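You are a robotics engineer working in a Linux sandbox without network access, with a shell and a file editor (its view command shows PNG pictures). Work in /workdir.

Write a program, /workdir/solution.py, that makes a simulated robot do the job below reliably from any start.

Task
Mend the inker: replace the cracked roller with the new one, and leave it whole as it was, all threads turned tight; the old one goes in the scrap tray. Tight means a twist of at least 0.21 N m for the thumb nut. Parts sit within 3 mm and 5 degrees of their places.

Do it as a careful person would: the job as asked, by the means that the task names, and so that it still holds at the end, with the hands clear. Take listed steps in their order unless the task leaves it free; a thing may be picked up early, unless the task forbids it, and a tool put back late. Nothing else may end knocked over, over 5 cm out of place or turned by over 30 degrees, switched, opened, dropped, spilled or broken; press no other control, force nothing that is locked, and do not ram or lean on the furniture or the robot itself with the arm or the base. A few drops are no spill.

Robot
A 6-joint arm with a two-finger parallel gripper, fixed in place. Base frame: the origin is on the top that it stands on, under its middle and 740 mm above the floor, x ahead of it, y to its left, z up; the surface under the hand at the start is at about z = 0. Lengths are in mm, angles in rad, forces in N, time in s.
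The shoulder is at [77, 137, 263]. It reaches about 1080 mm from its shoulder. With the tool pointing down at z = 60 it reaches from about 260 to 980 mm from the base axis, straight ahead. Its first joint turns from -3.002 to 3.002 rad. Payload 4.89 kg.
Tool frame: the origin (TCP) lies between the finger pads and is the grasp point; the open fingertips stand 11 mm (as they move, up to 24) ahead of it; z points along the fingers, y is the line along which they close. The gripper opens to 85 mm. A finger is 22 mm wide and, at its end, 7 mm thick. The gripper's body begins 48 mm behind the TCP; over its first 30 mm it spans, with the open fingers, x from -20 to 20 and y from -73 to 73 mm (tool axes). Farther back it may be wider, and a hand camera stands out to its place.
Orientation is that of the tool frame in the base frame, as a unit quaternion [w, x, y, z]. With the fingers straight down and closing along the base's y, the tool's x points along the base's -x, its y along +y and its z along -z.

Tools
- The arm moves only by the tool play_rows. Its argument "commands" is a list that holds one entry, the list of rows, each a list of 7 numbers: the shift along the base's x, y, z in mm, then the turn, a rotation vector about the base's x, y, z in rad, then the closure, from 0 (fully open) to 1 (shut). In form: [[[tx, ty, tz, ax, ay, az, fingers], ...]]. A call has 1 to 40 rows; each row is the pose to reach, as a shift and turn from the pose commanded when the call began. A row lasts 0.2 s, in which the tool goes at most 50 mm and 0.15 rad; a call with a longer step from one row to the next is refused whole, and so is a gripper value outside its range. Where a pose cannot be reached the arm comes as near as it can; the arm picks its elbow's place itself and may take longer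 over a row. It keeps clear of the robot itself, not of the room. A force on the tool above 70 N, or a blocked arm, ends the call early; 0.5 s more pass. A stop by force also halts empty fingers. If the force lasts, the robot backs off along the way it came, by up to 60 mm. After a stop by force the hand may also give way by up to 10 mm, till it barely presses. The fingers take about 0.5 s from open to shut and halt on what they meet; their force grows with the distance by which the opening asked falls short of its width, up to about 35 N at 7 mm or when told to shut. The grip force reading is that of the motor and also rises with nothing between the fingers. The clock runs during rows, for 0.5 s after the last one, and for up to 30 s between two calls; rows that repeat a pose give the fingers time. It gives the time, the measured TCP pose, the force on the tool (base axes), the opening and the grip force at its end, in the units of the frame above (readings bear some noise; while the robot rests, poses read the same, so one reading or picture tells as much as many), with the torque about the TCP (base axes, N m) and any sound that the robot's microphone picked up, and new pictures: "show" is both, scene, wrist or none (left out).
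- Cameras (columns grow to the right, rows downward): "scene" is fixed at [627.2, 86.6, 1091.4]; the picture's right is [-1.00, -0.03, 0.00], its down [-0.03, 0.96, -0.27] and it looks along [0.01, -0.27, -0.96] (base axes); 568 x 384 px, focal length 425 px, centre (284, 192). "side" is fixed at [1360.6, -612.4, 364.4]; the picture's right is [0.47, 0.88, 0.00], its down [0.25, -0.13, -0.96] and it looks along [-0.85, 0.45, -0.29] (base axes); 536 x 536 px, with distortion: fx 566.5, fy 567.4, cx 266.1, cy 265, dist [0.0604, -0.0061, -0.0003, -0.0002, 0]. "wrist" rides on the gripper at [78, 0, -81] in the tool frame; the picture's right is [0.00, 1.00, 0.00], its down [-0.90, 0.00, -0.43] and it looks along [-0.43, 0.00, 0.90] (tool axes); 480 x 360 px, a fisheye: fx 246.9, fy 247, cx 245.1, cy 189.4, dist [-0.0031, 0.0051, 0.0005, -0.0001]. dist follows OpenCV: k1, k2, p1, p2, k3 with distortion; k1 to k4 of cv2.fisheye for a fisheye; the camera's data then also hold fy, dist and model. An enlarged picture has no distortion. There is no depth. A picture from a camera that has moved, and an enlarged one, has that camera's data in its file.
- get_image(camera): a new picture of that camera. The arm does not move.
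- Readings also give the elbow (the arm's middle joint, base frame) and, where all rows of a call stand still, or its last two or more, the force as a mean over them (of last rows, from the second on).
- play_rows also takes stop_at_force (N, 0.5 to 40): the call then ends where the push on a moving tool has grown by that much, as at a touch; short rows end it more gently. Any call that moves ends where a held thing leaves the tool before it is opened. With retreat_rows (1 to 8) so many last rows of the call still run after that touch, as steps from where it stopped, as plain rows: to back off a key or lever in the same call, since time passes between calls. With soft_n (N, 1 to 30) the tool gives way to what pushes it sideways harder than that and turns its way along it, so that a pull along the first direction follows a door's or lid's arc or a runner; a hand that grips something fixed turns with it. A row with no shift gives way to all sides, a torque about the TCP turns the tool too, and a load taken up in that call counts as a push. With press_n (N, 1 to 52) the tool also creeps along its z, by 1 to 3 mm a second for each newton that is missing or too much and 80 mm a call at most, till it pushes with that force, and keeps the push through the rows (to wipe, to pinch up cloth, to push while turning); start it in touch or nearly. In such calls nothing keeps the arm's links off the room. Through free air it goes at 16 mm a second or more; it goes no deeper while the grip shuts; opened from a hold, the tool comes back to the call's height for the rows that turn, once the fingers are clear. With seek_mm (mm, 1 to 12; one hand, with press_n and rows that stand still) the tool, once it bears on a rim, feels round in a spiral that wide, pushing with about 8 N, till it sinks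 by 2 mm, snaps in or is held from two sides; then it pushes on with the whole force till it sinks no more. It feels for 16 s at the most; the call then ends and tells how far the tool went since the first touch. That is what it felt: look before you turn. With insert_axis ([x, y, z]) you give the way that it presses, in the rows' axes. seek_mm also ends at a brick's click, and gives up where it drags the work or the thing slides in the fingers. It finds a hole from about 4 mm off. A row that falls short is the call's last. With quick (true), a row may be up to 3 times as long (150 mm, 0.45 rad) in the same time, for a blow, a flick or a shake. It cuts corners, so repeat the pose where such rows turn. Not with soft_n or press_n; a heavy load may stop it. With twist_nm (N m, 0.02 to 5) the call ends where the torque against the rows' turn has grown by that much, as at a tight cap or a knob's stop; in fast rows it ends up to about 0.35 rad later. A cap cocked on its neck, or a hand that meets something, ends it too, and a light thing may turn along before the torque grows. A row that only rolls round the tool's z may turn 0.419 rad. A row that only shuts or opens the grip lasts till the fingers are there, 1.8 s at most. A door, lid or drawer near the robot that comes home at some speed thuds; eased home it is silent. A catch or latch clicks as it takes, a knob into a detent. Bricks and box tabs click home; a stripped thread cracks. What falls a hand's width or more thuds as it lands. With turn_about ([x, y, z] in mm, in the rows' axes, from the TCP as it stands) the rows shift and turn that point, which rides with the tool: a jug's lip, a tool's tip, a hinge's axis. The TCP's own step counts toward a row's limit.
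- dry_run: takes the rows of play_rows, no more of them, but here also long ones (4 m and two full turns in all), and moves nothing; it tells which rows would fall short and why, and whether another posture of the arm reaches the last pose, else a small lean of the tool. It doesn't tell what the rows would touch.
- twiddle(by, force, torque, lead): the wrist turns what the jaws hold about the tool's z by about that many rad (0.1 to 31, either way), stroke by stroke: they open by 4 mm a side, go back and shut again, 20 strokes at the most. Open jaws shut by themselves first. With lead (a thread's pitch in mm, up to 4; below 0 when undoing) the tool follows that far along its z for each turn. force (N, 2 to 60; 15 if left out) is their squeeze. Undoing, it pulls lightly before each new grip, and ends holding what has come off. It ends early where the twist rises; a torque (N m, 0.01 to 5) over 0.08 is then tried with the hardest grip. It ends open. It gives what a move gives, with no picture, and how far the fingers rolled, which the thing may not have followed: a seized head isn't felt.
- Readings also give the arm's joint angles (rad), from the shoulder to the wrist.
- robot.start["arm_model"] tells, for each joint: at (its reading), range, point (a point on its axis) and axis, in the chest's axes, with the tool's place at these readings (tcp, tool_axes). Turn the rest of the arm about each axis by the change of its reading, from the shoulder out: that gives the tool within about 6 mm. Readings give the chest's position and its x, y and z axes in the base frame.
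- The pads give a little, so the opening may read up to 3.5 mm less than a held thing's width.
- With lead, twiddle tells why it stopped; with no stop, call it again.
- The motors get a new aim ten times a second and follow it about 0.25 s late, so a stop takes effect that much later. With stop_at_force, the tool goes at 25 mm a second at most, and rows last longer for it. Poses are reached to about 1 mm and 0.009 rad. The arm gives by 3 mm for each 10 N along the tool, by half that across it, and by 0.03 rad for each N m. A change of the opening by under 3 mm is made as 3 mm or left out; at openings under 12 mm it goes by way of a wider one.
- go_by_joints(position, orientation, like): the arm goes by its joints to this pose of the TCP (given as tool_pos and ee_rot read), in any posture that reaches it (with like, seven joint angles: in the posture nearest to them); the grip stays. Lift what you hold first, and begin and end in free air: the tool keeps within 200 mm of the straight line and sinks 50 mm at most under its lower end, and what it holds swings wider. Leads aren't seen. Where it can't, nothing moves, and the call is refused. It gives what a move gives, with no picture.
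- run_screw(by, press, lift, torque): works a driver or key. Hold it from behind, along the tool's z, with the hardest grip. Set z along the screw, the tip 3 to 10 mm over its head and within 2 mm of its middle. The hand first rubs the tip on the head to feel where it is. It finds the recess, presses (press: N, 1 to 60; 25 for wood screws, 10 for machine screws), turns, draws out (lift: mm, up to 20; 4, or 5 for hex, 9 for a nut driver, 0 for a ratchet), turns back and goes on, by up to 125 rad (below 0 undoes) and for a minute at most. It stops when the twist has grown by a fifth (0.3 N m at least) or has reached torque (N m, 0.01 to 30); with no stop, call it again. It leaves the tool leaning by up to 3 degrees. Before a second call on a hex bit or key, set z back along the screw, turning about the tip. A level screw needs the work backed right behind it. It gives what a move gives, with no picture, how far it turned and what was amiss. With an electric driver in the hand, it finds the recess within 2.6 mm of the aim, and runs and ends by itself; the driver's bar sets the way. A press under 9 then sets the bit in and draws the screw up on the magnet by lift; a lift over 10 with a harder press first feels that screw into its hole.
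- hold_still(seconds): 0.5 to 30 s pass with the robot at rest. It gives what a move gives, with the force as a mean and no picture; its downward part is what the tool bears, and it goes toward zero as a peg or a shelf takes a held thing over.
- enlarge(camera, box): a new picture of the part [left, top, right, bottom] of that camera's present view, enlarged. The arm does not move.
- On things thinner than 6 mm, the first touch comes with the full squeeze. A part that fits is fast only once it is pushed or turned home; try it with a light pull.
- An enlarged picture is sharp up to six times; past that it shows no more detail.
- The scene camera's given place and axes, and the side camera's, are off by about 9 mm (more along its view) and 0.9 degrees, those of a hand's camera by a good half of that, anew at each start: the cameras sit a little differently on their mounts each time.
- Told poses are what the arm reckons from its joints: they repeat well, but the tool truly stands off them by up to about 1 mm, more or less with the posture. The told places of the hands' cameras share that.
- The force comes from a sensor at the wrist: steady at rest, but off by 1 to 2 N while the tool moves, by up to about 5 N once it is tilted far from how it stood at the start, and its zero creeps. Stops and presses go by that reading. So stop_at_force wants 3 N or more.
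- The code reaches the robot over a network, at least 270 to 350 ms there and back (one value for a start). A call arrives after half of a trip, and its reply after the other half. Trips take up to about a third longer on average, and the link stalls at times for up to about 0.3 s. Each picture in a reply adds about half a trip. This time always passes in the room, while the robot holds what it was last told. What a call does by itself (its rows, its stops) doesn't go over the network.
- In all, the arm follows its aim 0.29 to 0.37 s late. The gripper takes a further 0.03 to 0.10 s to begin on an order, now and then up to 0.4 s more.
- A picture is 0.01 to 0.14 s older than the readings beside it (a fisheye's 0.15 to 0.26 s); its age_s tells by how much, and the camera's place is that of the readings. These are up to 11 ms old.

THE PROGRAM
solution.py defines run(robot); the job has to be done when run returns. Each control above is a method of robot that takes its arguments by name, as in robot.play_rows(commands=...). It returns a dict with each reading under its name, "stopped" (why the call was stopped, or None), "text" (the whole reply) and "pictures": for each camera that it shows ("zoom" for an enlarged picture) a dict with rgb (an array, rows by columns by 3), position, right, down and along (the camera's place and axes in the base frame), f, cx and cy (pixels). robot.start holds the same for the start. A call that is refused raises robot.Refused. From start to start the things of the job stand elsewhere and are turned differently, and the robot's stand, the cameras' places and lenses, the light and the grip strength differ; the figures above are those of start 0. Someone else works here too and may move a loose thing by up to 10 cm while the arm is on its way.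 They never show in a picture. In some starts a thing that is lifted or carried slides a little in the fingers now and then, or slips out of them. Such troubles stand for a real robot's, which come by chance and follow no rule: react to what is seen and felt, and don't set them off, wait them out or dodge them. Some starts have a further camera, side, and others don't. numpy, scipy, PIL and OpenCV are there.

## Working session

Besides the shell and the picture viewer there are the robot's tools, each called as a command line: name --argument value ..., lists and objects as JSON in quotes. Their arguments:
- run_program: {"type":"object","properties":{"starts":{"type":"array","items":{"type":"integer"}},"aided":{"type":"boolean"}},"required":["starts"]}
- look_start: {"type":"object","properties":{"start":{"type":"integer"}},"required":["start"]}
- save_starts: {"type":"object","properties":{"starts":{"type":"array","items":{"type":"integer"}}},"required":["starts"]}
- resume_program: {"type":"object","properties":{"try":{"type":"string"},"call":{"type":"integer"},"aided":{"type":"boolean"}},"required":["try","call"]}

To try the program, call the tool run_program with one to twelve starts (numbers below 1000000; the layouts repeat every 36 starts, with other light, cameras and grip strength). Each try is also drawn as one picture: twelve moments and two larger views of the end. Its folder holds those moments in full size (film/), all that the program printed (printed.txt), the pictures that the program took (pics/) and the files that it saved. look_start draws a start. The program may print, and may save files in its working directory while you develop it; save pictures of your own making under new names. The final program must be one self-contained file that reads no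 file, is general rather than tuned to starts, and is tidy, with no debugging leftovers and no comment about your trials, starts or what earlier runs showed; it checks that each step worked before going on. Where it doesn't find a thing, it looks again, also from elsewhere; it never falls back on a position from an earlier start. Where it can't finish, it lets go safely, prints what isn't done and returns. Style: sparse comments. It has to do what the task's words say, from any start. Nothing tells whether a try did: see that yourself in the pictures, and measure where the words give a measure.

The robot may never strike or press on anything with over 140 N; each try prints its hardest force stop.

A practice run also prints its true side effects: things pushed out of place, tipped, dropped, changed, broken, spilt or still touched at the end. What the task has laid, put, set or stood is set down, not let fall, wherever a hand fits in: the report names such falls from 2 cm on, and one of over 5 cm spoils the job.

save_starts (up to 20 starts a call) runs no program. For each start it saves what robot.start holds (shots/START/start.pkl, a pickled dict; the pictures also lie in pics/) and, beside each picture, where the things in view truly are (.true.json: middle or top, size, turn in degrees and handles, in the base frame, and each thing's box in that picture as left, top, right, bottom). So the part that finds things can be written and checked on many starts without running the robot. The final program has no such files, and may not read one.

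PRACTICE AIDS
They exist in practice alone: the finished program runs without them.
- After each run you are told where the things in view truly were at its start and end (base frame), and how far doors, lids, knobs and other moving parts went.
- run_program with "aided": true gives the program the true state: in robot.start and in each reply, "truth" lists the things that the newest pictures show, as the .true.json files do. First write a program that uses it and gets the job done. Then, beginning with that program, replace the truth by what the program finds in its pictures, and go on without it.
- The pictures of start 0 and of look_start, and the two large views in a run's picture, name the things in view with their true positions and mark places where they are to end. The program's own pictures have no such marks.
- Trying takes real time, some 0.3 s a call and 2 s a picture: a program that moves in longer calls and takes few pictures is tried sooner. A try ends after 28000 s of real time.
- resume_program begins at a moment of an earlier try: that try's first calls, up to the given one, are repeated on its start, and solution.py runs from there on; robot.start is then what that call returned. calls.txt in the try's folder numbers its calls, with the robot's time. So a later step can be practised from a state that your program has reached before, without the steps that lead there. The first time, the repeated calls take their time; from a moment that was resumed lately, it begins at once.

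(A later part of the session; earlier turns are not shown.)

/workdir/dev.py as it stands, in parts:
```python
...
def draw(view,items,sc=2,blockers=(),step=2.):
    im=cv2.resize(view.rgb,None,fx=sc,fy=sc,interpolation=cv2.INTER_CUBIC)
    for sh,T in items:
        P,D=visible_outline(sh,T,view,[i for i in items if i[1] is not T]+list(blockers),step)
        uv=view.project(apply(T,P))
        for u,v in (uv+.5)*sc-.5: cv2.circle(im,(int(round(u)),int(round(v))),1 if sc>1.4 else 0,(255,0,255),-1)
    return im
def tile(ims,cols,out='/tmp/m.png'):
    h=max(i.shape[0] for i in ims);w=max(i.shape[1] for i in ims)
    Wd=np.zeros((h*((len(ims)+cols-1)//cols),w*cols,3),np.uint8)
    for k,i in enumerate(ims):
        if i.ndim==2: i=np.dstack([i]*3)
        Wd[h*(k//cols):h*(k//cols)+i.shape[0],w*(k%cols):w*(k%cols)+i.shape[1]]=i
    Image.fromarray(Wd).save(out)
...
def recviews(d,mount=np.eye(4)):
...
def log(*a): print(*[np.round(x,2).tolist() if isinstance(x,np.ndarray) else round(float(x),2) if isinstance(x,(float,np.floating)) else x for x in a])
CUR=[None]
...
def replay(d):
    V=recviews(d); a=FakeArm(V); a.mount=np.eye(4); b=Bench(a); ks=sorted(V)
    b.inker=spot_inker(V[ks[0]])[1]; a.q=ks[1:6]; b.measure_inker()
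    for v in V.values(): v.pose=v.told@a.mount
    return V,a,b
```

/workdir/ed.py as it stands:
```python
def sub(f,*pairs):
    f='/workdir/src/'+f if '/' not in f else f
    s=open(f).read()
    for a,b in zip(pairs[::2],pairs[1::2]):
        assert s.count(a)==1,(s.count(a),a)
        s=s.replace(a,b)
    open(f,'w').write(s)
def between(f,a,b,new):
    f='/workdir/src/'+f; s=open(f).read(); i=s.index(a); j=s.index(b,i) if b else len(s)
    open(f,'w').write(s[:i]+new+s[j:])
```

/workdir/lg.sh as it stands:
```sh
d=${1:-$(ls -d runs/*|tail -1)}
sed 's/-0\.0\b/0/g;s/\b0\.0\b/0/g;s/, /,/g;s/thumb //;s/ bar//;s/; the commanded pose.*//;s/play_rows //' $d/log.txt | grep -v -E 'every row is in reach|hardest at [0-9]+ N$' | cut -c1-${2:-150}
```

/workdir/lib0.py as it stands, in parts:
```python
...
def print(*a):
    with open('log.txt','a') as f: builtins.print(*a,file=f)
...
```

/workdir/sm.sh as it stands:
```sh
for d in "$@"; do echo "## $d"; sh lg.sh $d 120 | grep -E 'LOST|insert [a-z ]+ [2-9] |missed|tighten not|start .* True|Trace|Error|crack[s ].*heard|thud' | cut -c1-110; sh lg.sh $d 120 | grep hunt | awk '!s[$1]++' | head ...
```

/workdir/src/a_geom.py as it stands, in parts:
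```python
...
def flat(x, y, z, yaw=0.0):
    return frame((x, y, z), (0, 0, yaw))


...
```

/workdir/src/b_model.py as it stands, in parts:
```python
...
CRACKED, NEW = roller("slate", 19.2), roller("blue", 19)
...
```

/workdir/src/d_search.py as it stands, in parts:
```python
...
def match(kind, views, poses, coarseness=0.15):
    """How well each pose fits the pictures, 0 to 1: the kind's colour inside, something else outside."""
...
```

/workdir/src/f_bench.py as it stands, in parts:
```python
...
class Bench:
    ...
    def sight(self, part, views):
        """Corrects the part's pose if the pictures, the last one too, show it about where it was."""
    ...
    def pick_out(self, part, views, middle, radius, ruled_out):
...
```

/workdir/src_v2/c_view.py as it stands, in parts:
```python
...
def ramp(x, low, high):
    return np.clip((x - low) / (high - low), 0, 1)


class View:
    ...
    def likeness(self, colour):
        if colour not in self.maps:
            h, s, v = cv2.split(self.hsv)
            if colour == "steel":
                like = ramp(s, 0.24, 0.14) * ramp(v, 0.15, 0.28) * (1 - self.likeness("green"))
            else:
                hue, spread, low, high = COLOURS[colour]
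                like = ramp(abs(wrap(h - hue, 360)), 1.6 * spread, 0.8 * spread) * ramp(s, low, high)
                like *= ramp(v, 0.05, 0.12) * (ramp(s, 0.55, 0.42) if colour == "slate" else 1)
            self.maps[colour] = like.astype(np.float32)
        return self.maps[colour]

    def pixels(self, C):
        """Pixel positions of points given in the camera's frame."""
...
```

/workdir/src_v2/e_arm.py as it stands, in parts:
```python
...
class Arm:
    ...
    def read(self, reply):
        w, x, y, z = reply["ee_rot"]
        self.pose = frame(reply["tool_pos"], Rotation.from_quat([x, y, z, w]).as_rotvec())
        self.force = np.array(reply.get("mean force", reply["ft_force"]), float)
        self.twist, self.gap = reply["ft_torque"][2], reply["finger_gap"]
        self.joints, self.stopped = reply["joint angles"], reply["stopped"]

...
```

run_program --starts '[11,12,13,14,15,16,18,19,20,21,22,23]' --aided true

```text
start 11: the program ran to its end; ended at 1053 s after 496 calls; force stops 0; side effects: none; picture: runs/015_start11/film.png
truly, at the start (base frame, mm): damper roller middle [524.0, -141.0, 42.0], turned 135.0 degrees; new roller middle [396.0, 70.0, 26.0], turned 28.0 degrees; copper rider middle [544.0, -120.0, 60.0], turned 135.0 degrees; keeper bar middle [612.0, -188.0, 78.0], turned 135.0 degrees; keeper bar middle [477.0, -52.0, 78.0], turned 135.0 degrees; finger guard middle [591.0, -74.0, 86.0], turned 135.0 degrees; thumb nut middle [659.0, -141.0, 95.0], turned 135.0 degrees; thumb nut middle [523.0, -6.0, 95.0], turned 135.0 degrees; cracked roller middle [565.0, -100.0, 42.0], turned 135.0 degrees; scrap tray inside top [728.0, -375.0, 4.0], turned 135.0 degrees; inker leaflet middle [367.0, -353.0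, 133.0], turned 132.0 degrees; scrap tray middle [728.0, -375.0, 15.0], turned 135.0 degrees
truly, at the end (base frame, mm): damper roller middle [524.0, -141.0, 42.0], turned 135.0 degrees; new roller middle [565.0, -100.0, 42.0], turned 135.0 degrees; copper rider middle [545.0, -121.0, 60.0], turned 135.0 degrees; keeper bar middle [612.0, -188.0, 78.0], turned 135.0 degrees; keeper bar middle [477.0, -52.0, 78.0], turned 135.0 degrees; finger guard middle [592.0, -74.0, 86.0], turned 135.0 degrees; thumb nut middle [659.0, -141.0, 95.0], turned -62.0 degrees; thumb nut middle [523.0, -6.0, 95.0], turned -70.0 degrees; cracked roller middle [730.0, -376.0, 23.0], turned 134.0 degrees; scrap tray inside top [728.0, -375.0, 4.0], turned 135.0 degrees; scrap tray middle [728.0, -375.0, 15.0], turned 135.0 degrees; chemical bottle middle [658.0, -714.0, 107.0], turned 125.0 degrees; inker leaflet middle [367.0, -353.0, 133.0], turned 132.0 degrees
The inker is mended.

start 12: the program ran to its end; ended at 1082 s after 507 calls; force stops 0; side effects: none; picture: runs/015_start12/film.png
truly, at the start (base frame, mm): damper roller middle [559.0, -176.0, 42.0], turned 135.0 degrees; new roller middle [372.0, 78.0, 24.0], turned 40.0 degrees; copper rider middle [580.0, -156.0, 60.0], turned 135.0 degrees; keeper bar middle [648.0, -223.0, 78.0], turned 135.0 degrees; keeper bar middle [512.0, -88.0, 78.0], turned 135.0 degrees; finger guard middle [626.0, -109.0, 86.0], turned 135.0 degrees; thumb nut middle [694.0, -177.0, 95.0], turned 135.0 degrees; thumb nut middle [559.0, -41.0, 95.0], turned 135.0 degrees; cracked roller middle [600.0, -135.0, 42.0], turned 135.0 degrees; scrap tray inside top [764.0, -410.0, 4.0], turned 135.0 degrees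; inker leaflet middle [403.0, -375.0, 133.0], turned 134.0 degrees
truly, at the end (base frame, mm): damper roller middle [559.0, -176.0, 42.0], turned 135.0 degrees; new roller middle [600.0, -135.0, 42.0], turned 135.0 degrees; copper rider middle [580.0, -155.0, 60.0], turned 135.0 degrees; keeper bar middle [648.0, -224.0, 78.0], turned 135.0 degrees; keeper bar middle [512.0, -87.0, 78.0], turned 135.0 degrees; finger guard middle [627.0, -109.0, 86.0], turned 135.0 degrees; thumb nut middle [694.0, -177.0, 95.0], turned -39.0 degrees; thumb nut middle [559.0, -41.0, 95.0], turned -61.0 degrees; cracked roller middle [765.0, -410.0, 23.0], turned 135.0 degrees; scrap tray inside top [764.0, -410.0, 4.0], turned 135.0 degrees; scrap tray middle [764.0, -410.0, 15.0], turned 135.0 degrees; chemical bottle middle [693.0, -750.0, 107.0], turned 125.0 degrees; inker leaflet middle [403.0, -375.0, 133.0], turned 134.0 degrees
The inker is mended.

start 13: the program ran to its end; ended at 1181 s after 548 calls; force stops 0; side effects: none; picture: runs/015_start13/film.png
truly, at the start (base frame, mm): damper roller middle [559.0, -176.0, 42.0], turned 135.0 degrees; new roller middle [634.0, 11.0, 19.0], turned -3.0 degrees; copper rider middle [580.0, -156.0, 60.0], turned 135.0 degrees; keeper bar middle [648.0, -223.0, 78.0], turned 135.0 degrees; keeper bar middle [512.0, -88.0, 78.0], turned 135.0 degrees; finger guard middle [626.0, -109.0, 86.0], turned 135.0 degrees; thumb nut middle [694.0, -177.0, 95.0], turned 135.0 degrees; thumb nut middle [559.0, -41.0, 95.0], turned 135.0 degrees; cracked roller middle [600.0, -135.0, 42.0], turned 135.0 degrees; scrap tray inside top [764.0, -410.0, 4.0], turned 135.0 degrees; inker leaflet middle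 [380.0, -330.0, 133.0], turned 144.0 degrees; roller cradle middle [361.0, 64.0, 19.0], turned 135.0 degrees
truly, at the end (base frame, mm): damper roller middle [559.0, -176.0, 42.0], turned 135.0 degrees; new roller middle [600.0, -135.0, 42.0], turned -45.0 degrees; copper rider middle [581.0, -156.0, 60.0], turned 135.0 degrees; keeper bar middle [648.0, -224.0, 78.0], turned 135.0 degrees; keeper bar middle [512.0, -87.0, 78.0], turned 135.0 degrees; finger guard middle [626.0, -109.0, 86.0], turned 135.0 degrees; thumb nut middle [694.0, -177.0, 95.0], turned -132.0 degrees; thumb nut middle [559.0, -41.0, 95.0], turned -61.0 degrees; cracked roller middle [765.0, -410.0, 23.0], turned 135.0 degrees; scrap tray inside top [764.0, -410.0, 4.0], turned 135.0 degrees; scrap tray middle [764.0, -410.0, 15.0], turned 135.0 degrees; chemical bottle middle [693.0, -750.0, 107.0], turned 125.0 degrees; inker leaflet middle [380.0, -330.0, 133.0], turned 144.0 degrees
The inker is mended.

start 14: the program ran to its end; ended at 1092 s after 518 calls; force stops 0; side effects: none; picture: runs/015_start14/film.png
truly, at the start (base frame, mm): damper roller middle [321.0, -370.0, 42.0], turned 90.0 degrees; new roller middle [283.0, -58.0, 27.0], turned 5.0 degrees; copper rider middle [350.0, -370.0, 60.0], turned 90.0 degrees; keeper bar middle [350.0, -466.0, 78.0], turned 90.0 degrees; keeper bar middle [350.0, -274.0, 78.0], turned 90.0 degrees; finger guard middle [416.0, -370.0, 86.0], turned 90.0 degrees; thumb nut middle [416.0, -466.0, 95.0], turned 90.0 degrees; thumb nut middle [416.0, -274.0, 95.0], turned 90.0 degrees; cracked roller middle [379.0, -370.0, 42.0], turned 90.0 degrees; scrap tray inside top [300.0, -680.0, 4.0], turned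 90.0 degrees; roller cradle middle [265.0, -68.0, 19.0], turned 94.0 degrees
truly, at the end (base frame, mm): damper roller middle [321.0, -370.0, 42.0], turned 90.0 degrees; new roller middle [379.0, -370.0, 42.0], turned 90.0 degrees; copper rider middle [350.0, -370.0, 60.0], turned 90.0 degrees; keeper bar middle [350.0, -466.0, 78.0], turned 90.0 degrees; keeper bar middle [350.0, -274.0, 78.0], turned 90.0 degrees; finger guard middle [416.0, -369.0, 86.0], turned 90.0 degrees; thumb nut middle [416.0, -466.0, 95.0], turned -141.0 degrees; thumb nut middle [416.0, -274.0, 95.0], turned -124.0 degrees; cracked roller middle [300.0, -679.0, 23.0], turned 90.0 degrees; scrap tray inside top [300.0, -680.0, 4.0], turned 90.0 degrees; scrap tray middle [300.0, -680.0, 15.0], turned 90.0 degrees; chemical bottle middle [10.0, -870.0, 107.0], turned 80.0 degrees; inker leaflet middle [80.0, -376.0, 133.0], turned 75.0 degrees
The inker is mended.

start 15: the program ran to its end; ended at 1115 s after 523 calls; force stops 0; side effects: none; picture: runs/015_start15/film.png
truly, at the start (base frame, mm): damper roller middle [559.0, -176.0, 42.0], turned 135.0 degrees; new roller middle [377.0, 91.0, 27.0], turned 51.0 degrees; copper rider middle [580.0, -156.0, 60.0], turned 135.0 degrees; keeper bar middle [648.0, -223.0, 78.0], turned 135.0 degrees; keeper bar middle [512.0, -88.0, 78.0], turned 135.0 degrees; finger guard middle [626.0, -109.0, 86.0], turned 135.0 degrees; thumb nut middle [694.0, -177.0, 95.0], turned 135.0 degrees; thumb nut middle [559.0, -41.0, 95.0], turned 135.0 degrees; cracked roller middle [600.0, -135.0, 42.0], turned 135.0 degrees; scrap tray inside top [764.0, -410.0, 4.0], turned 135.0 degrees; roller cradle middle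 [351.0, 114.0, 19.0], turned 120.0 degrees
truly, at the end (base frame, mm): damper roller middle [560.0, -176.0, 42.0], turned 135.0 degrees; new roller middle [600.0, -135.0, 42.0], turned 135.0 degrees; copper rider middle [580.0, -155.0, 61.0], turned 135.0 degrees; keeper bar middle [648.0, -223.0, 78.0], turned 135.0 degrees; keeper bar middle [512.0, -88.0, 78.0], turned 135.0 degrees; finger guard middle [627.0, -109.0, 86.0], turned 135.0 degrees; thumb nut middle [694.0, -177.0, 95.0], turned -73.0 degrees; thumb nut middle [559.0, -41.0, 95.0], turned -77.0 degrees; cracked roller middle [765.0, -410.0, 23.0], turned 135.0 degrees; scrap tray inside top [764.0, -410.0, 4.0], turned 135.0 degrees; scrap tray middle [764.0, -410.0, 15.0], turned 135.0 degrees; chemical bottle middle [693.0, -750.0, 107.0], turned 125.0 degrees
The inker is mended.

start 16: the program ran to its end; ended at 1085 s after 512 calls; force stops 0; side effects: none; picture: runs/015_start16/film.png
truly, at the start (base frame, mm): damper roller middle [489.0, -105.0, 42.0], turned 135.0 degrees; new roller middle [399.0, 140.0, 19.0], turned -138.0 degrees; copper rider middle [509.0, -85.0, 60.0], turned 135.0 degrees; keeper bar middle [577.0, -153.0, 78.0], turned 135.0 degrees; keeper bar middle [441.0, -17.0, 78.0], turned 135.0 degrees; finger guard middle [556.0, -38.0, 86.0], turned 135.0 degrees; thumb nut middle [624.0, -106.0, 95.0], turned 135.0 degrees; thumb nut middle [488.0, 30.0, 95.0], turned 135.0 degrees; cracked roller middle [530.0, -64.0, 42.0], turned 135.0 degrees; scrap tray inside top [693.0, -339.0, 4.0], turned 135.0 degrees; scrap tray middle [693.0, -339.0, 15.0], turned 135.0 degrees; inker leaflet middle [296.0, -295.0, 133.0], turned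 140.0 degrees
truly, at the end (base frame, mm): damper roller middle [489.0, -105.0, 42.0], turned 135.0 degrees; new roller middle [529.0, -63.0, 42.0], turned -45.0 degrees; copper rider middle [509.0, -85.0, 60.0], turned 135.0 degrees; keeper bar middle [577.0, -153.0, 78.0], turned 135.0 degrees; keeper bar middle [442.0, -17.0, 78.0], turned 135.0 degrees; finger guard middle [555.0, -38.0, 86.0], turned 135.0 degrees; thumb nut middle [624.0, -106.0, 95.0], turned 78.0 degrees; thumb nut middle [488.0, 30.0, 95.0], turned -63.0 degrees; cracked roller middle [695.0, -339.0, 23.0], turned 135.0 degrees; scrap tray inside top [693.0, -339.0, 4.0], turned 135.0 degrees; scrap tray middle [693.0, -339.0, 15.0], turned 135.0 degrees; chemical bottle middle [622.0, -679.0, 107.0], turned 125.0 degrees; inker leaflet middle [296.0, -295.0, 133.0], turned 140.0 degrees
The inker is mended.

start 18: the program ran to its end; ended at 1080 s after 520 calls; force stops 0; side effects: none; picture: runs/015_start18/film.png
truly, at the start (base frame, mm): damper roller middle [489.0, -105.0, 42.0], turned 135.0 degrees; new roller middle [350.0, 139.0, 27.0], turned 30.0 degrees; copper rider middle [509.0, -85.0, 60.0], turned 135.0 degrees; keeper bar middle [577.0, -153.0, 78.0], turned 135.0 degrees; keeper bar middle [441.0, -17.0, 78.0], turned 135.0 degrees; finger guard middle [556.0, -38.0, 86.0], turned 135.0 degrees; thumb nut middle [624.0, -106.0, 95.0], turned 135.0 degrees; thumb nut middle [488.0, 30.0, 95.0], turned 135.0 degrees; cracked roller middle [530.0, -64.0, 42.0], turned 135.0 degrees; scrap tray inside top [693.0, -339.0, 4.0], turned 135.0 degrees; inker leaflet middle [319.0, -275.0, 133.0], turned 135.0 degrees; scrap tray middle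 [693.0, -339.0, 15.0], turned 135.0 degrees
truly, at the end (base frame, mm): damper roller middle [489.0, -105.0, 42.0], turned 135.0 degrees; new roller middle [529.0, -64.0, 42.0], turned 135.0 degrees; copper rider middle [509.0, -85.0, 60.0], turned 135.0 degrees; keeper bar middle [577.0, -153.0, 78.0], turned 135.0 degrees; keeper bar middle [442.0, -17.0, 78.0], turned 135.0 degrees; finger guard middle [556.0, -38.0, 86.0], turned 135.0 degrees; thumb nut middle [624.0, -106.0, 95.0], turned -68.0 degrees; thumb nut middle [488.0, 30.0, 95.0], turned -54.0 degrees; cracked roller middle [696.0, -340.0, 23.0], turned 135.0 degrees; scrap tray inside top [693.0, -340.0, 4.0], turned 135.0 degrees; scrap tray middle [693.0, -340.0, 15.0], turned 135.0 degrees; chemical bottle middle [622.0, -679.0, 107.0], turned 125.0 degrees; inker leaflet middle [319.0, -275.0, 133.0], turned 135.0 degrees
The inker is mended.

start 19: the program ran to its end; ended at 1100 s after 533 calls; force stops 0; side effects: none; picture: runs/015_start19/film.png
truly, at the start (base frame, mm): damper roller middle [489.0, -247.0, 42.0], turned 135.0 degrees; new roller middle [361.0, 36.0, 24.0], turned -146.0 degrees; copper rider middle [509.0, -226.0, 60.0], turned 135.0 degrees; keeper bar middle [577.0, -294.0, 78.0], turned 135.0 degrees; keeper bar middle [441.0, -158.0, 78.0], turned 135.0 degrees; finger guard middle [556.0, -180.0, 86.0], turned 135.0 degrees; thumb nut middle [624.0, -247.0, 95.0], turned 135.0 degrees; thumb nut middle [488.0, -112.0, 95.0], turned 135.0 degrees; cracked roller middle [530.0, -206.0, 42.0], turned 135.0 degrees; scrap tray inside top [693.0, -481.0, 4.0], turned 135.0 degrees; inker leaflet middle [364.0, -483.0, 133.0],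 turned 138.0 degrees; scrap tray middle [693.0, -481.0, 15.0], turned 135.0 degrees; roller cradle middle [261.0, 3.0, 19.0], turned 119.0 degrees
truly, at the end (base frame, mm): damper roller middle [488.0, -247.0, 42.0], turned 135.0 degrees; new roller middle [530.0, -206.0, 42.0], turned -45.0 degrees; copper rider middle [509.0, -226.0, 60.0], turned 135.0 degrees; keeper bar middle [578.0, -294.0, 78.0], turned 135.0 degrees; keeper bar middle [441.0, -159.0, 78.0], turned 135.0 degrees; finger guard middle [556.0, -180.0, 86.0], turned 135.0 degrees; thumb nut middle [624.0, -247.0, 95.0], turned -22.0 degrees; thumb nut middle [488.0, -112.0, 95.0], turned -152.0 degrees; cracked roller middle [696.0, -482.0, 23.0], turned 135.0 degrees; scrap tray inside top [693.0, -481.0, 4.0], turned 135.0 degrees; scrap tray middle [693.0, -481.0, 15.0], turned 135.0 degrees; inker leaflet middle [364.0, -483.0, 133.0], turned 138.0 degrees; chemical bottle middle [622.0, -820.0, 107.0], turned 125.0 degrees
The inker is mended.

start 20: the program ran to its end; ended at 1143 s after 540 calls; force stops 0; side effects: none; picture: runs/015_start20/film.png
truly, at the start (base frame, mm): damper roller middle [321.0, -520.0, 42.0], turned 90.0 degrees; new roller middle [478.0, -296.0, 19.0], turned -77.0 degrees; copper rider middle [350.0, -520.0, 60.0], turned 90.0 degrees; keeper bar middle [350.0, -616.0, 78.0], turned 90.0 degrees; keeper bar middle [350.0, -424.0, 78.0], turned 90.0 degrees; finger guard middle [416.0, -520.0, 86.0], turned 90.0 degrees; thumb nut middle [416.0, -616.0, 95.0], turned 90.0 degrees; thumb nut middle [416.0, -424.0, 95.0], turned 90.0 degrees; cracked roller middle [379.0, -520.0, 42.0], turned 90.0 degrees; scrap tray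 inside top [300.0, -830.0, 4.0], turned 90.0 degrees
truly, at the end (base frame, mm): damper roller middle [321.0, -520.0, 42.0], turned 90.0 degrees; new roller middle [379.0, -520.0, 42.0], turned -90.0 degrees; copper rider middle [350.0, -520.0, 60.0], turned 90.0 degrees; keeper bar middle [351.0, -616.0, 78.0], turned 90.0 degrees; keeper bar middle [351.0, -424.0, 78.0], turned 90.0 degrees; finger guard middle [416.0, -520.0, 86.0], turned 90.0 degrees; thumb nut middle [416.0, -616.0, 95.0], turned -104.0 degrees; thumb nut middle [416.0, -424.0, 95.0], turned -108.0 degrees; cracked roller middle [301.0, -830.0, 23.0], turned 89.0 degrees; scrap tray inside top [300.0, -830.0, 4.0], turned 90.0 degrees; scrap tray middle [300.0, -830.0, 15.0], turned 90.0 degrees; chemical bottle middle [10.0, -1020.0, 107.0], turned 80.0 degrees
The inker is mended.

start 21: the program ran to its end; ended at 1141 s after 533 calls; force stops 0; side effects: none; picture: runs/015_start21/film.png
truly, at the start (base frame, mm): damper roller middle [559.0, -176.0, 42.0], turned 135.0 degrees; new roller middle [504.0, 197.0, 23.0], turned -84.0 degrees; copper rider middle [580.0, -156.0, 60.0], turned 135.0 degrees; keeper bar middle [648.0, -223.0, 78.0], turned 135.0 degrees; keeper bar middle [512.0, -88.0, 78.0], turned 135.0 degrees; finger guard middle [626.0, -109.0, 86.0], turned 135.0 degrees; thumb nut middle [694.0, -177.0, 95.0], turned 135.0 degrees; thumb nut middle [559.0, -41.0, 95.0], turned 135.0 degrees; cracked roller middle [600.0, -135.0, 42.0], turned 135.0 degrees; scrap tray inside top [764.0, -410.0, 4.0], turned 135.0 degrees; inker leaflet middle [428.0, -394.0, 133.0], turned 136.0 degrees; scrap tray middle [764.0, -410.0, 15.0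], turned 135.0 degrees
truly, at the end (base frame, mm): damper roller middle [559.0, -176.0, 42.0], turned 135.0 degrees; new roller middle [600.0, -135.0, 42.0], turned -45.0 degrees; copper rider middle [580.0, -156.0, 60.0], turned 135.0 degrees; keeper bar middle [648.0, -224.0, 78.0], turned 135.0 degrees; keeper bar middle [512.0, -87.0, 78.0], turned 135.0 degrees; finger guard middle [627.0, -109.0, 86.0], turned 135.0 degrees; thumb nut middle [694.0, -177.0, 95.0], turned -129.0 degrees; thumb nut middle [559.0, -41.0, 95.0], turned -142.0 degrees; cracked roller middle [766.0, -410.0, 23.0], turned 135.0 degrees; scrap tray inside top [764.0, -410.0, 4.0], turned 135.0 degrees; scrap tray middle [764.0, -410.0, 15.0], turned 135.0 degrees; inker leaflet middle [428.0, -394.0, 133.0], turned 136.0 degrees; chemical bottle middle [693.0, -750.0, 107.0], turned 125.0 degrees
The inker is mended.

start 22: the program ran to its end; ended at 1125 s after 510 calls; force stops 0; side effects: none; picture: runs/015_start22/film.png
truly, at the start (base frame, mm): damper roller middle [453.0, -70.0, 42.0], turned 135.0 degrees; new roller middle [455.0, 220.0, 19.0], turned 91.0 degrees; copper rider middle [474.0, -50.0, 60.0], turned 135.0 degrees; keeper bar middle [542.0, -117.0, 78.0], turned 135.0 degrees; keeper bar middle [406.0, 18.0, 78.0], turned 135.0 degrees; finger guard middle [520.0, -3.0, 86.0], turned 135.0 degrees; thumb nut middle [588.0, -71.0, 95.0], turned 135.0 degrees; thumb nut middle [453.0, 65.0, 95.0], turned 135.0 degrees; cracked roller middle [494.0, -29.0, 42.0], turned 135.0 degrees; scrap tray inside top [658.0, -304.0, 4.0], turned 135.0 degrees; inker leaflet middle [363.0, -256.0, 133.0], turned 134.0 degrees; roller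 cradle middle [299.0, 201.0, 19.0], turned 125.0 degrees
truly, at the end (base frame, mm): damper roller middle [453.0, -70.0, 42.0], turned 135.0 degrees; new roller middle [494.0, -29.0, 42.0], turned 135.0 degrees; copper rider middle [474.0, -50.0, 60.0], turned 135.0 degrees; keeper bar middle [542.0, -117.0, 78.0], turned 135.0 degrees; keeper bar middle [406.0, 19.0, 78.0], turned 135.0 degrees; finger guard middle [521.0, -3.0, 86.0], turned 135.0 degrees; thumb nut middle [588.0, -71.0, 95.0], turned -65.0 degrees; thumb nut middle [453.0, 65.0, 95.0], turned -74.0 degrees; cracked roller middle [659.0, -304.0, 23.0], turned 134.0 degrees; scrap tray inside top [658.0, -304.0, 4.0], turned 135.0 degrees; scrap tray middle [658.0, -304.0, 15.0], turned 135.0 degrees; inker leaflet middle [363.0, -256.0, 133.0], turned 134.0 degrees; chemical bottle middle [587.0, -643.0, 107.0], turned 125.0 degrees
The inker is mended.

start 23: the program ran to its end; ended at 1082 s after 506 calls; force stops 0; side effects: none; picture: runs/015_start23/film.png
truly, at the start (base frame, mm): damper roller middle [271.0, -520.0, 42.0], turned 90.0 degrees; new roller middle [406.0, -319.0, 27.0], turned 10.0 degrees; copper rider middle [300.0, -520.0, 60.0], turned 90.0 degrees; keeper bar middle [300.0, -616.0, 78.0], turned 90.0 degrees; keeper bar middle [300.0, -424.0, 78.0], turned 90.0 degrees; finger guard middle [366.0, -520.0, 86.0], turned 90.0 degrees; thumb nut middle [366.0, -616.0, 95.0], turned 90.0 degrees; thumb nut middle [366.0, -424.0, 95.0], turned 90.0 degrees; cracked roller middle [329.0, -520.0, 42.0], turned 90.0 degrees; scrap tray inside top [250.0, -830.0, 4.0], turned 90.0 degrees; inker leaflet middle [3.0, -643.0, 133.0], turned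 80.0 degrees; chemical bottle middle [-40.0, -1020.0, 107.0], turned 80.0 degrees
truly, at the end (base frame, mm): damper roller middle [271.0, -520.0, 42.0], turned 90.0 degrees; new roller middle [330.0, -519.0, 42.0], turned 90.0 degrees; copper rider middle [300.0, -520.0, 60.0], turned 90.0 degrees; keeper bar middle [300.0, -616.0, 78.0], turned 90.0 degrees; keeper bar middle [300.0, -423.0, 78.0], turned 90.0 degrees; finger guard middle [366.0, -520.0, 86.0], turned 90.0 degrees; thumb nut middle [366.0, -616.0, 95.0], turned -107.0 degrees; thumb nut middle [366.0, -424.0, 95.0], turned -113.0 degrees; cracked roller middle [251.0, -833.0, 23.0], turned 90.0 degrees; scrap tray inside top [250.0, -830.0, 4.0], turned 90.0 degrees; scrap tray middle [250.0, -830.0, 15.0], turned 90.0 degrees; inker leaflet middle [3.0, -643.0, 133.0], turned 80.0 degrees; chemical bottle middle [-40.0, -1020.0, 107.0], turned 80.0 degrees
The inker is mended.
```

```bash
cd /workdir; sh sm.sh runs/015_*; df -h . | tail -1; du -sh runs
```

```text
## runs/015_start11
## runs/015_start12
## runs/015_start13
## runs/015_start14
## runs/015_start15
[268] hunt copper rider 1.83 (845.3,-208.8,12.7 y94.0 p0.4 r0) ERR [0.3,0.2,-2.3] t7
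## runs/015_start16
## runs/015_start18
[511] hunt cracked roller 0.37 (695.9,-340.5,22.0 y134.7 p0.8 r0.1) ERR [-0.1,-0.5,-1.0] t0
[515] hunt cracked roller 0.75 (694.6,-361.2,19.3 y130.5 p7.2 r0.6) ERR [-1.4,-21.2,-3.7] t0
## runs/015_start19
[165] LOST first keeper (561.2,-310.7,112.9 y44.9 p0.2 r0.1 FLIP)
[276] LOST copper rider (786.8,-414.7,56.7 y135.3 p-0.2 r0.2 FLIP)
## runs/015_start20
[464] LOST first nut (487.2,-620.0,113.7 y0.1 p-0.1 r0.1 FLIP)
[248] hunt new roller 1.4 (468.8,-203.5,17.2 y103.2 p0 r0.2) ERR [-0.2,0.5,-1.8] t1
## runs/015_start21
[202] LOST copper rider (605.0,-163.0,155.1 y135.0 p0 r-0.1 FLIP)
[211] hunt copper rider 1.61 (580.2,-155.9,59.1 y135.0 p-0.1 r0) ERR [-0.8,0.1,-0.9] t0
[389] hunt second nut 1.64 (662.8,-55.8,8.1 y-53.3 p3.6 r-8.6) ERR [-0.3,0,-0.4] t0
## runs/015_start22
[269] hunt copper rider 1.6 (749.6,-267.2,13.7 y117.8 p0.4 r0.0) ERR [-0.4,-1.2,-1.3] t145
## runs/015_start23
/dev/vda        252G  3.2G   78G   4% /
1.8G	runs
```

```bash
cd /workdir && sh lg.sh runs/015_start18 | tail -22; for d in runs/015_*; do sh lg.sh $d | grep -E '(sight|grip) cracked' | awk '{printf "%s %s ", $2,$5}'; echo $d; done; cat > /tmp/t1.py <<'E'
exec(open('dev.py').read())
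V=recviews('runs/015_start18'); ks=sorted(V)[-6:]; print(ks)
ims=[V[k].rgb for k in (ks[0],ks[1],ks[-1])]+[(V[k].likeness('slate')*255).astype(np.uint8) for k in (ks[0],ks[1],ks[-1])]
tile(ims,3)
E
python3 /tmp/t1.py
```

```text
[452] pull -6.97 [1.99,-0.06,-7.06] [623.7,-106.1,118.8] 27.2
[459] stroke 4.08 False 0 [1.0,0.1,-2.8] 28.1
[464] stroke 3.15 False 0.04 [-1.3,-2.2,-0.1] 26.0
[469] stroke 2.23 False -0.01 [0.6,-1.3,0.3] 27.6
[474] stroke 1.31 False 0.05 [0.6,-0.6,0.1] 27.2
[479] stroke 0.39 False -0.01 [1.3,-0.3,0.3] 26.0
[484]   ! stopped in row 20: the torque grew by the amount asked
[484] stroke -0.04 True -0.02 [3.4,-0.7,0.2] 27.2
[499] tighten [-0.01,0.02,-0.04,0.02,0.16,0.19,0.2,0.24,0.11,0.23,0.21,0.35,0.3,0.26,0.47] 26.0
[502] down 1.43 (-0.2,0.1,-0.4 y0 p0 r0) ERR [-0.1,-0.3,0.1] t0
[504] survey scrap tray 0.78 (696.4,-341.0,22.0 y134.7 p0.0 r0.0)
[504] survey cradle 0.73 (291.3,132.8,4.0 y136.4 p0.0 r0.0)
[507] sight cracked roller 0.95 (696.0,-340.4,23.0 y134.9 p-0.2 r0.0) ERR [0,-0.4,0] t0
[511] hunt cracked roller 0.37 (695.9,-340.5,22.0 y134.7 p0.8 r0.1) ERR [-0.1,-0.5,-1.0] t0
[511] hunt cracked roller 0.36 (695.9,-340.5,22.0 y134.7 p0.7 r0.1) ERR [-0.1,-0.5,-1.0] t0
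[511] hunt cracked roller 0.36 (695.8,-340.5,22.0 y134.8 p0.6 r-0.3) ERR [-0.2,-0.5,-1.0] t0
[515] hunt cracked roller 0.75 (694.6,-361.2,19.3 y130.5 p7.2 r0.6) ERR [-1.4,-21.2,-3.7] t0
[515] hunt cracked roller 0.67 (711.1,-330.4,14.2 y129.9 p11.6 r0.7) ERR [15.1,9.6,-8.8] t0
[515] hunt cracked roller 0.63 (689.1,-345.6,39.6 y136.1 p12.4 r-2.2) ERR [-6.9,-5.6,16.6] t0
[518] sight cracked roller 1.08 (694.9,-339.8,18.8 y134.8 p3.8 r0.0) ERR [-1.1,0.2,-4.2] t0
[518]   level 1.02 (695.6,-340.2,19.2 y134.8 p0.0 r0) ERR [-0.4,-0.2,-3.8] t0
[520] cpu 39.17
grip 1.29 grip 1.22 sight 1.17 sight 1.22 runs/015_start11
grip 1.32 grip 1.29 sight 1.3 sight 1.17 runs/015_start12
grip 1.26 grip 1.22 sight 1.13 sight 1.04 runs/015_start13
grip 1.35 grip 1.28 sight 1.18 sight 1.17 runs/015_start14
grip 1.35 grip 1.31 sight 1.32 sight 1.27 runs/015_start15
grip 1.26 grip 1.21 sight 1.36 sight 1.35 runs/015_start16
grip 1.31 grip 1.27 sight 1.11 sight 0.95 sight 1.08 runs/015_start18
grip 1.34 grip 1.31 sight 1.38 sight 1.34 runs/015_start19
grip 1.33 grip 1.28 sight 1.27 sight 1.22 runs/015_start20
grip 1.26 grip 1.24 sight 1.39 sight 1.34 runs/015_start21
grip 1.28 grip 1.22 sight 1.21 sight 1.37 runs/015_start22
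grip 1.32 grip 1.26 sight 1.39 sight 1.37 runs/015_start23
[507, 509, 511, 513, 515, 518]
```

View /tmp/m.png

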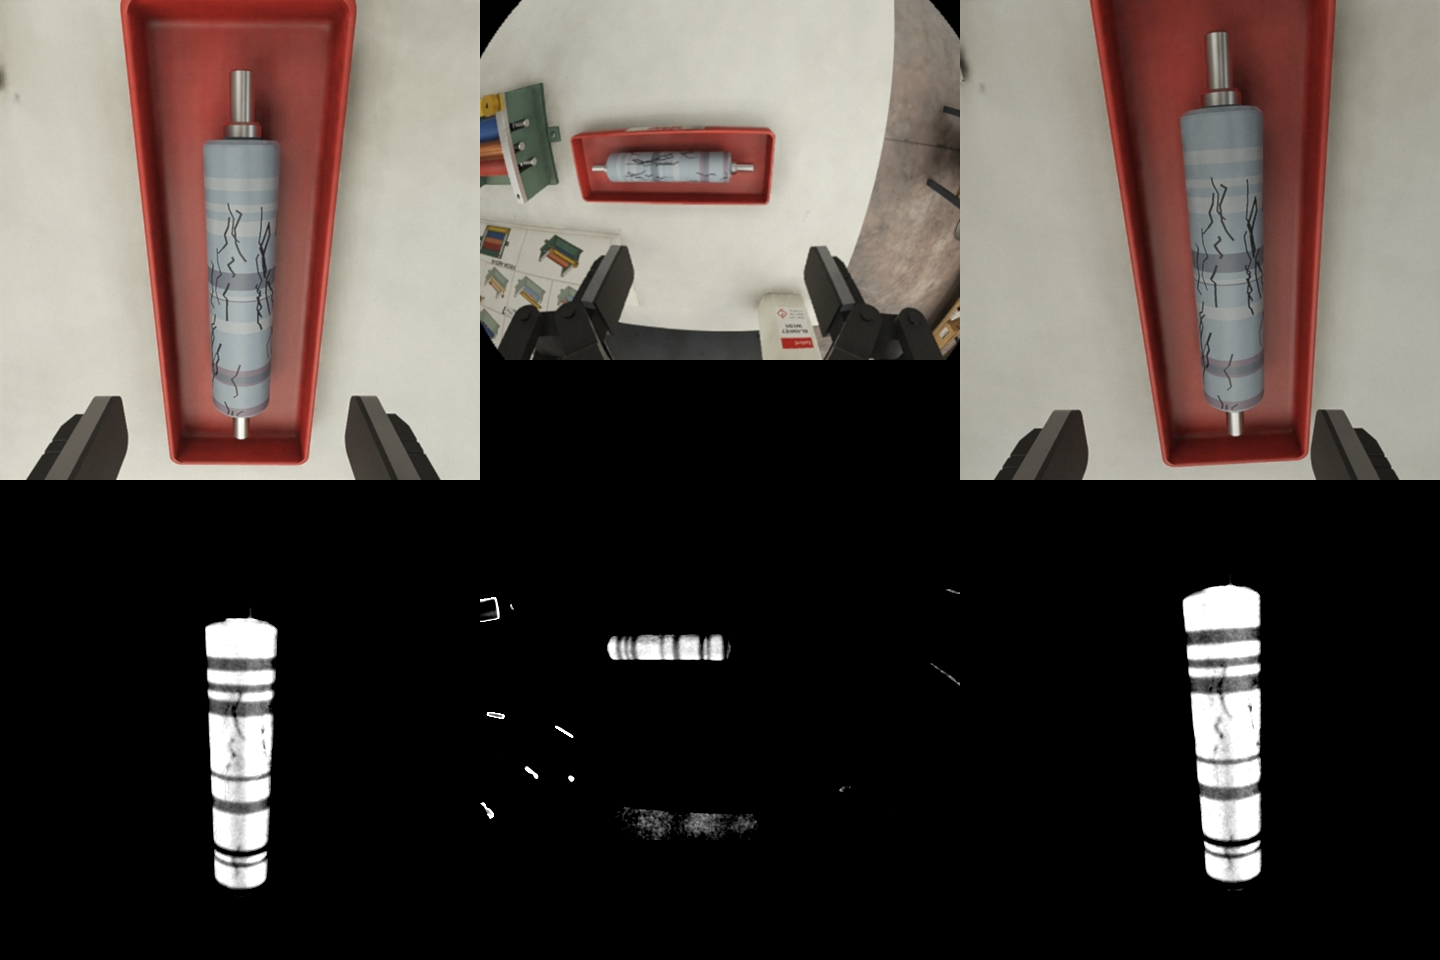

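```bash
cd /workdir && python3 - <<'E'
from ed import *
sub('c_view.py','''                like *= ramp(v, 0.05, 0.12) * (ramp(s, 0.55, 0.42) if colour == "slate" else 1)
''','''                like *= ramp(v, 0.05, 0.12)
            if colour == "slate":
                striped = cv2.medianBlur((like * ramp(s, 0.55, 0.42)).astype(np.float32), 5)
                like = cv2.erode(cv2.dilate(striped, np.ones((23, 23))), np.ones((19, 19)))
''')
E
cat > /tmp/t2.py <<'E'
import re,glob,collections,numpy as np
R=collections.defaultdict(list)
for f in glob.glob('runs/01[45]_*/log.txt'):
    for l in open(f):
        m=re.match(r'\[(\d+)\] (sight|grip|down|survey) ?(?:first |second )?(.*?) ?([\d.]+) \(.*?\)(?: ERR (\[.*?\]))?',l)
        if m:
            e=np.abs(eval(m.group(5))).max() if m.group(5) else -1
            if m.group(2)=='grip' and '014' in f: continue
            R[m.group(2),m.group(3),'ok' if 0<=e<3.5 else 'BAD' if e>0 else '?'].append(float(m.group(4)))
for k in sorted(R): v=sorted(R[k]); print(k,len(v),v[:5],v[-3:])
E
python3 /tmp/t2.py
cat > /tmp/t1.py <<'E'
import re
exec(open('dev.py').read())
for d in ['runs/015_start18','runs/015_start13','runs/015_start22']:
    _l=log; log=lambda *a:None; V,a,b=replay(d); log=_l
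    p=b.parts['cracked roller']
    for l in open(d+'/log.txt'):
        m=re.match(r'\[(\d+)\] sight cracked roller ([\d.]+) \(([-\d.]+),([-\d.]+),([-\d.]+) y([-\d.]+)',l)
        if m:
            v=CUR[0]=V[int(m.group(1))]; p.pose=flat(*map(float,m.group(3,4,5)),np.radians(float(m.group(6)))); print(m.group(2),end=' '); b.sight(p,[v])
    if '18' in d:
        b.pick_out(p,[V[509],V[511]],p.pose,240,[]); b.pick_out(p,[V[513],V[515]],b.inker,700,[])
        tile([draw(v,[(CRACKED.shape,p.pose)],2)],1)
E
python3 /tmp/t1.py
```

```text
('down', '', 'ok') 44 [1.41, 1.41, 1.42, 1.43, 1.46] [1.73, 1.74, 1.76]
('grip', 'copper rider', 'ok') 79 [1.22, 1.24, 1.25, 1.25, 1.25] [1.37, 1.37, 1.38]
('grip', 'cracked roller', 'ok') 24 [1.21, 1.22, 1.22, 1.22, 1.24] [1.34, 1.35, 1.35]
('grip', 'finger guard', 'ok') 72 [1.29, 1.31, 1.34, 1.34, 1.34] [1.43, 1.44, 1.44]
('grip', 'keeper bar', 'ok') 144 [1.26, 1.28, 1.29, 1.29, 1.3] [1.43, 1.43, 1.44]
('grip', 'new roller', 'ok') 48 [1.1, 1.15, 1.18, 1.18, 1.18] [1.35, 1.36, 1.38]
('grip', 'thumb nut', 'ok') 121 [1.27, 1.32, 1.33, 1.33, 1.34] [1.45, 1.45, 1.45]
('sight', 'copper rider', '?') 4 [1.16, 1.68, 1.71, 1.77] [1.68, 1.71, 1.77]
('sight', 'copper rider', 'BAD') 7 [0.13, 0.15, 0.16, 0.18, 0.23] [0.23, 0.41, 0.96]
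('sight', 'copper rider', 'ok') 100 [1.0, 1.02, 1.04, 1.05, 1.06] [1.77, 1.78, 1.79]
('sight', 'cracked roller', '?') 1 [1.33] [1.33]
('sight', 'cracked roller', 'BAD') 1 [1.08] [1.08]
('sight', 'cracked roller', 'ok') 33 [0.95, 1.04, 1.05, 1.11, 1.13] [1.38, 1.39, 1.39]
('sight', 'finger guard', 'BAD') 5 [0.1, 0.14, 0.99, 1.0, 1.12] [0.99, 1.0, 1.12]
('sight', 'finger guard', 'ok') 88 [1.67, 1.69, 1.69, 1.71, 1.73] [1.89, 1.89, 1.89]
('sight', 'keeper bar', '?') 8 [0.51, 1.7, 1.71, 1.76, 1.77] [1.78, 1.8, 1.8]
('sight', 'keeper bar', 'ok') 171 [1.57, 1.58, 1.59, 1.59, 1.6] [1.88, 1.88, 1.89]
('sight', 'new roller', '?') 6 [1.52, 1.54, 1.64, 1.67, 1.72] [1.67, 1.72, 1.79]
('sight', 'new roller', 'BAD') 2 [0.08, 0.63] [0.08, 0.63]
('sight', 'new roller', 'ok') 66 [1.2, 1.39, 1.43, 1.47, 1.49] [1.82, 1.82, 1.83]
('sight', 'thumb nut', 'BAD') 2 [0.0, 0.0] [0.0, 0.0]
('sight', 'thumb nut', 'ok') 135 [1.5, 1.51, 1.53, 1.56, 1.56] [1.8, 1.8, 1.81]
('survey', 'cradle', '?') 100 [0.46, 0.46, 0.46, 0.48, 0.48] [0.82, 0.82, 0.87]
('survey', 'new roller', '?') 88 [0.41, 0.41, 0.42, 0.42, 0.42] [0.71, 0.71, 0.72]
('survey', 'scrap tray', '?') 100 [0.74, 0.75, 0.76, 0.76, 0.76] [0.82, 0.82, 0.82]
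1.11 sight cracked roller 1.45 (695.7,-340.2,22.9 y134.97 p-0.1 r-0.0) ERR [-0.3, -0.2, -0.1] t0
  level 1.38 (695.7,-340.2,19.2 y134.73 p0.0 r-0.0) ERR [-0.3, -0.2, -3.8] t0
0.95 sight cracked roller 1.42 (695.9,-340.4,23.1 y134.91 p-0.1 r-0.0) ERR [-0.1, -0.4, 0.1] t0
  level 1.4 (695.9,-340.4,19.2 y134.72 p0.0 r0.0) ERR [-0.1, -0.4, -3.8] t0
1.08 sight cracked roller 1.44 (695.8,-340.5,22.9 y134.94 p-0.0 r0.0) ERR [-0.2, -0.5, -0.1] t0
  level 1.35 (695.6,-340.2,19.2 y134.81 p0.0 r-0.0) ERR [-0.4, -0.2, -3.8] t0
hunt cracked roller 1.19 (695.8,-340.5,21.9 y134.74 p0.6 r-0.3) ERR [-0.2, -0.5, -1.1] t0
hunt cracked roller 1.19 (695.8,-340.5,22.0 y134.78 p0.5 r0.1) ERR [-0.2, -0.5, -1.0] t0
hunt cracked roller 1.18 (695.8,-340.5,21.9 y134.70 p0.7 r-0.3) ERR [-0.2, -0.5, -1.1] t0
hunt cracked roller 1.27 (704.7,-355.3,14.2 y132.07 p7.2 r0.2) ERR [8.7, -15.3, -8.8] t0
hunt cracked roller 1.25 (704.3,-353.2,16.9 y131.87 p7.7 r-0.1) ERR [8.3, -13.2, -6.1] t0
hunt cracked roller 1.25 (704.4,-353.6,16.4 y131.93 p7.6 r0.2) ERR [8.4, -13.6, -6.6] t0
1.13 sight cracked roller 1.46 (765.4,-410.4,23.6 y134.58 p0.4 r0.0) ERR [0.4, -0.4, 0.6] t0
  level 1.31 (765.2,-410.6,19.2 y134.71 p0.0 r0.0) ERR [0.2, -0.6, -3.8] t0
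1.04 sight cracked roller 1.43 (765.7,-410.4,23.8 y134.55 p0.3 r-0.0) ERR [0.7, -0.4, 0.8] t0
  level 1.3 (765.5,-410.6,19.2 y134.75 p-0.0 r0.0) ERR [0.5, -0.6, -3.8] t0
1.21 sight cracked roller 1.51 (659.4,-304.6,23.2 y134.41 p0.3 r0.0) ERR [0.4, -0.6, 0.2] t0
  level 1.4 (659.4,-304.6,19.2 y134.27 p0.0 r0.0) ERR [0.4, -0.6, -3.8] t0
1.37 sight cracked roller 1.52 (659.3,-304.6,23.2 y134.43 p0.3 r-0.0) ERR [0.3, -0.6, 0.2] t0
  level 1.46 (659.3,-304.6,19.2 y134.36 p0.0 r0.0) ERR [0.3, -0.6, -3.8] t0
```

```bash
cd /workdir && grep -E 'sight copper rider (0\.9|1\.0|1\.1)' runs/01[45]_*/log.txt | cut -c1-140; grep -E -A3 'sight finger guard (0\.9|1\.0|1\.1)' runs/01[45]_*/log.txt | cut -c1-150;  grep -E 'sight new roller (1\.[23])' runs/01[45]_*/log.txt | cut -c1-150
```

```text
runs/014_start0/log.txt:[277] sight copper rider 1.15 (544.7,-190.7,61.6 y135.0 p0.8 r0.1) ERR [-0.3, 0.3, 1.6] t0
runs/014_start10/log.txt:[293] sight copper rider 1.05 (581.7,-158.4,56.6 y135.1 p-0.5 r0.0) ERR [1.7, -2.4, -3.4] t116
runs/014_start10/log.txt:[296] sight copper rider 1.12 (579.8,-156.1,57.7 y135.3 p-1.8 r0.0) ERR [-0.2, -0.1, -2.3] t116
runs/014_start10/log.txt:[341] sight copper rider 1.1 (579.8,-155.9,62.3 y135.0 p0.8 r0.2) ERR [-0.2, 0.1, 2.3] t116
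runs/014_start2/log.txt:[310] sight copper rider 1.16 (438.3,-154.8,62.2 y135.1 p1.0 r0.2) 
runs/014_start29/log.txt:[286] sight copper rider 1.17 (470.3,-149.7,61.9 y179.9 p0.6 r-0.0) ERR [0.3, 0.3, 1.9] t0
runs/014_start4/log.txt:[278] sight copper rider 1.19 (474.1,-262.6,61.7 y135.2 p0.9 r0.1) ERR [0.1, -0.6, 1.7] t0
runs/014_start6/log.txt:[278] sight copper rider 1.14 (544.4,-120.5,61.2 y135.0 p0.4 r0.2) ERR [-0.6, 0.5, 1.2] t0
runs/014_start8/log.txt:[279] sight copper rider 1.08 (580.3,-156.0,61.8 y134.9 p0.6 r0.1) ERR [0.3, -0.0, 1.8] t0
runs/014_start9/log.txt:[299] sight copper rider 1.12 (473.0,-191.0,58.8 y134.9 p-0.7 r0.2) ERR [-1.0, 0.0, -1.2] t13
runs/015_start12/log.txt:[277] sight copper rider 1.19 (579.1,-155.4,62.0 y134.9 p1.0 r0.3) ERR [-0.9, -0.4, 2.0] t0
runs/015_start13/log.txt:[279] sight copper rider 1.0 (580.5,-156.3,61.5 y134.9 p0.4 r-0.2) ERR [0.5, -0.3, 1.5] t0
runs/015_start13/log.txt:[282] sight copper rider 1.02 (580.5,-156.4,60.3 y135.0 p-0.4 r-0.2) ERR [0.5, -0.4, 0.3] t0
runs/015_start13/log.txt:[286] sight copper rider 1.06 (580.5,-156.4,60.9 y135.0 p-0.1 r-0.0) ERR [0.5, -0.4, 0.9] t0
runs/015_start13/log.txt:[312] sight copper rider 1.04 (581.3,-156.9,61.5 y134.9 p1.5 r-0.2) ERR [0.3, -0.9, 1.5] t0
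runs/015_start14/log.txt:[285] sight copper rider 1.16 (349.9,-370.2,59.5 y90.2 p-0.9 r-0.2) ERR [-0.1, -0.2, -0.5] t0
runs/015_start15/log.txt:[293] sight copper rider 1.19 (580.4,-155.3,62.0 y135.1 p0.7 r-0.2) ERR [0.4, -0.3, 1.0] t13
runs/015_start18/log.txt:[277] sight copper rider 1.16 (509.4,-84.8,61.8 y134.9 p0.6 r0.3) ERR [0.4, 0.2, 1.8] t0
runs/015_start20/log.txt:[296] sight copper rider 1.14 (350.4,-520.1,61.7 y89.9 p0.9 r-0.1) ERR [0.4, -0.1, 1.7] t0
runs/015_start21/log.txt:[207] sight copper rider 0.96 (581.8,-157.1,77.0 y134.8 p-9.0 r0.0) ERR [0.8, -1.1, 17.0] t0
runs/015_start21/log.txt:[300] sight copper rider 1.19 (580.1,-155.8,62.0 y134.8 p0.9 r0.1) ERR [0.1, 0.2, 2.0] t0
runs/015_start22/log.txt:[294] sight copper rider 1.19 (473.8,-49.7,61.7 y135.1 p0.7 r-0.1) ERR [-0.2, 0.3, 1.7] t141
runs/015_start23/log.txt:[280] sight copper rider 1.14 (299.6,-519.2,62.0 y89.9 p0.9 r-0.3) ERR [-0.4, 0.8, 2.0] t0
runs/014_start9/log.txt:[367] sight finger guard 0.99 (645.2,-118.6,2.2 y134.0 p0.2 r1.2) ERR [-34.8, 35.4, -0.8] t0
runs/014_start9/log.txt-[371] hunt finger guard 1.33 (679.3,-154.5,0.1 y134.1 p-0.5 r11.3) ERR [-0.7, -0.5, -2.9] t0
runs/014_start9/log.txt-[371] hunt finger guard 1.33 (679.3,-154.5,0.1 y134.1 p-0.2 r13.0) ERR [-0.7, -0.5, -2.9] t0
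runs/014_start9/log.txt-[371] hunt finger guard 1.33 (679.3,-154.5,0.2 y134.1 p-0.5 r11.3) ERR [-0.7, -0.5, -2.8] t0
--
runs/015_start13/log.txt:[377] sight finger guard 1.0 (808.7,-143.4,2.8 y134.9 p0.2 r2.2) ERR [-34.3, 34.6, -0.2] t0
runs/015_start13/log.txt-[377]   level 1.0 (808.7,-143.4,3.0 y134.9 p0.0 r0.0) ERR [-34.3, 34.6, -0.0] t0
runs/015_start13/log.txt-[378]   ! dry_run every row is in reach
runs/015_start13/log.txt-[378] plan finger guard (0.0,0.0,21.9 y0.0 p0.0 r0.0 FLIP) 36.0
runs/015_start13/log.txt:[381] sight finger guard 1.12 (822.9,-157.5,3.7 y134.9 p-0.0 r3.5) ERR [-20.1, 20.5, 0.7] t0
runs/015_start13/log.txt-[381]   level 1.11 (822.9,-157.4,3.0 y134.9 p-0.0 r0.0) ERR [-20.1, 20.6, 0.0] t0
runs/015_start13/log.txt-[384] closed 0.0 22.0 [-0.1, -0.81, 0.82] (822.9,-157.5,25.4 y134.8 p-0.4 r-0.4 FLIP)
runs/015_start13/log.txt-[386] grip finger guard 1.38 (-28.7,-0.1,-24.1 y0.1 p0.7 r-0.3) ERR [0.0, 0.3, -1.9] t0
runs/014_start1/log.txt:[233] sight new roller 1.2 (477.9,174.1,25.3 y0.9 p0.4 r-0.0) ERR [-0.1, 0.1, -0.7] t6
runs/014_start29/log.txt:[245] sight new roller 1.39 (226.9,-92.6,23.5 y85.2 p-3.2 r-0.0) ERR [0.9, 0.4, 0.5] t3
```

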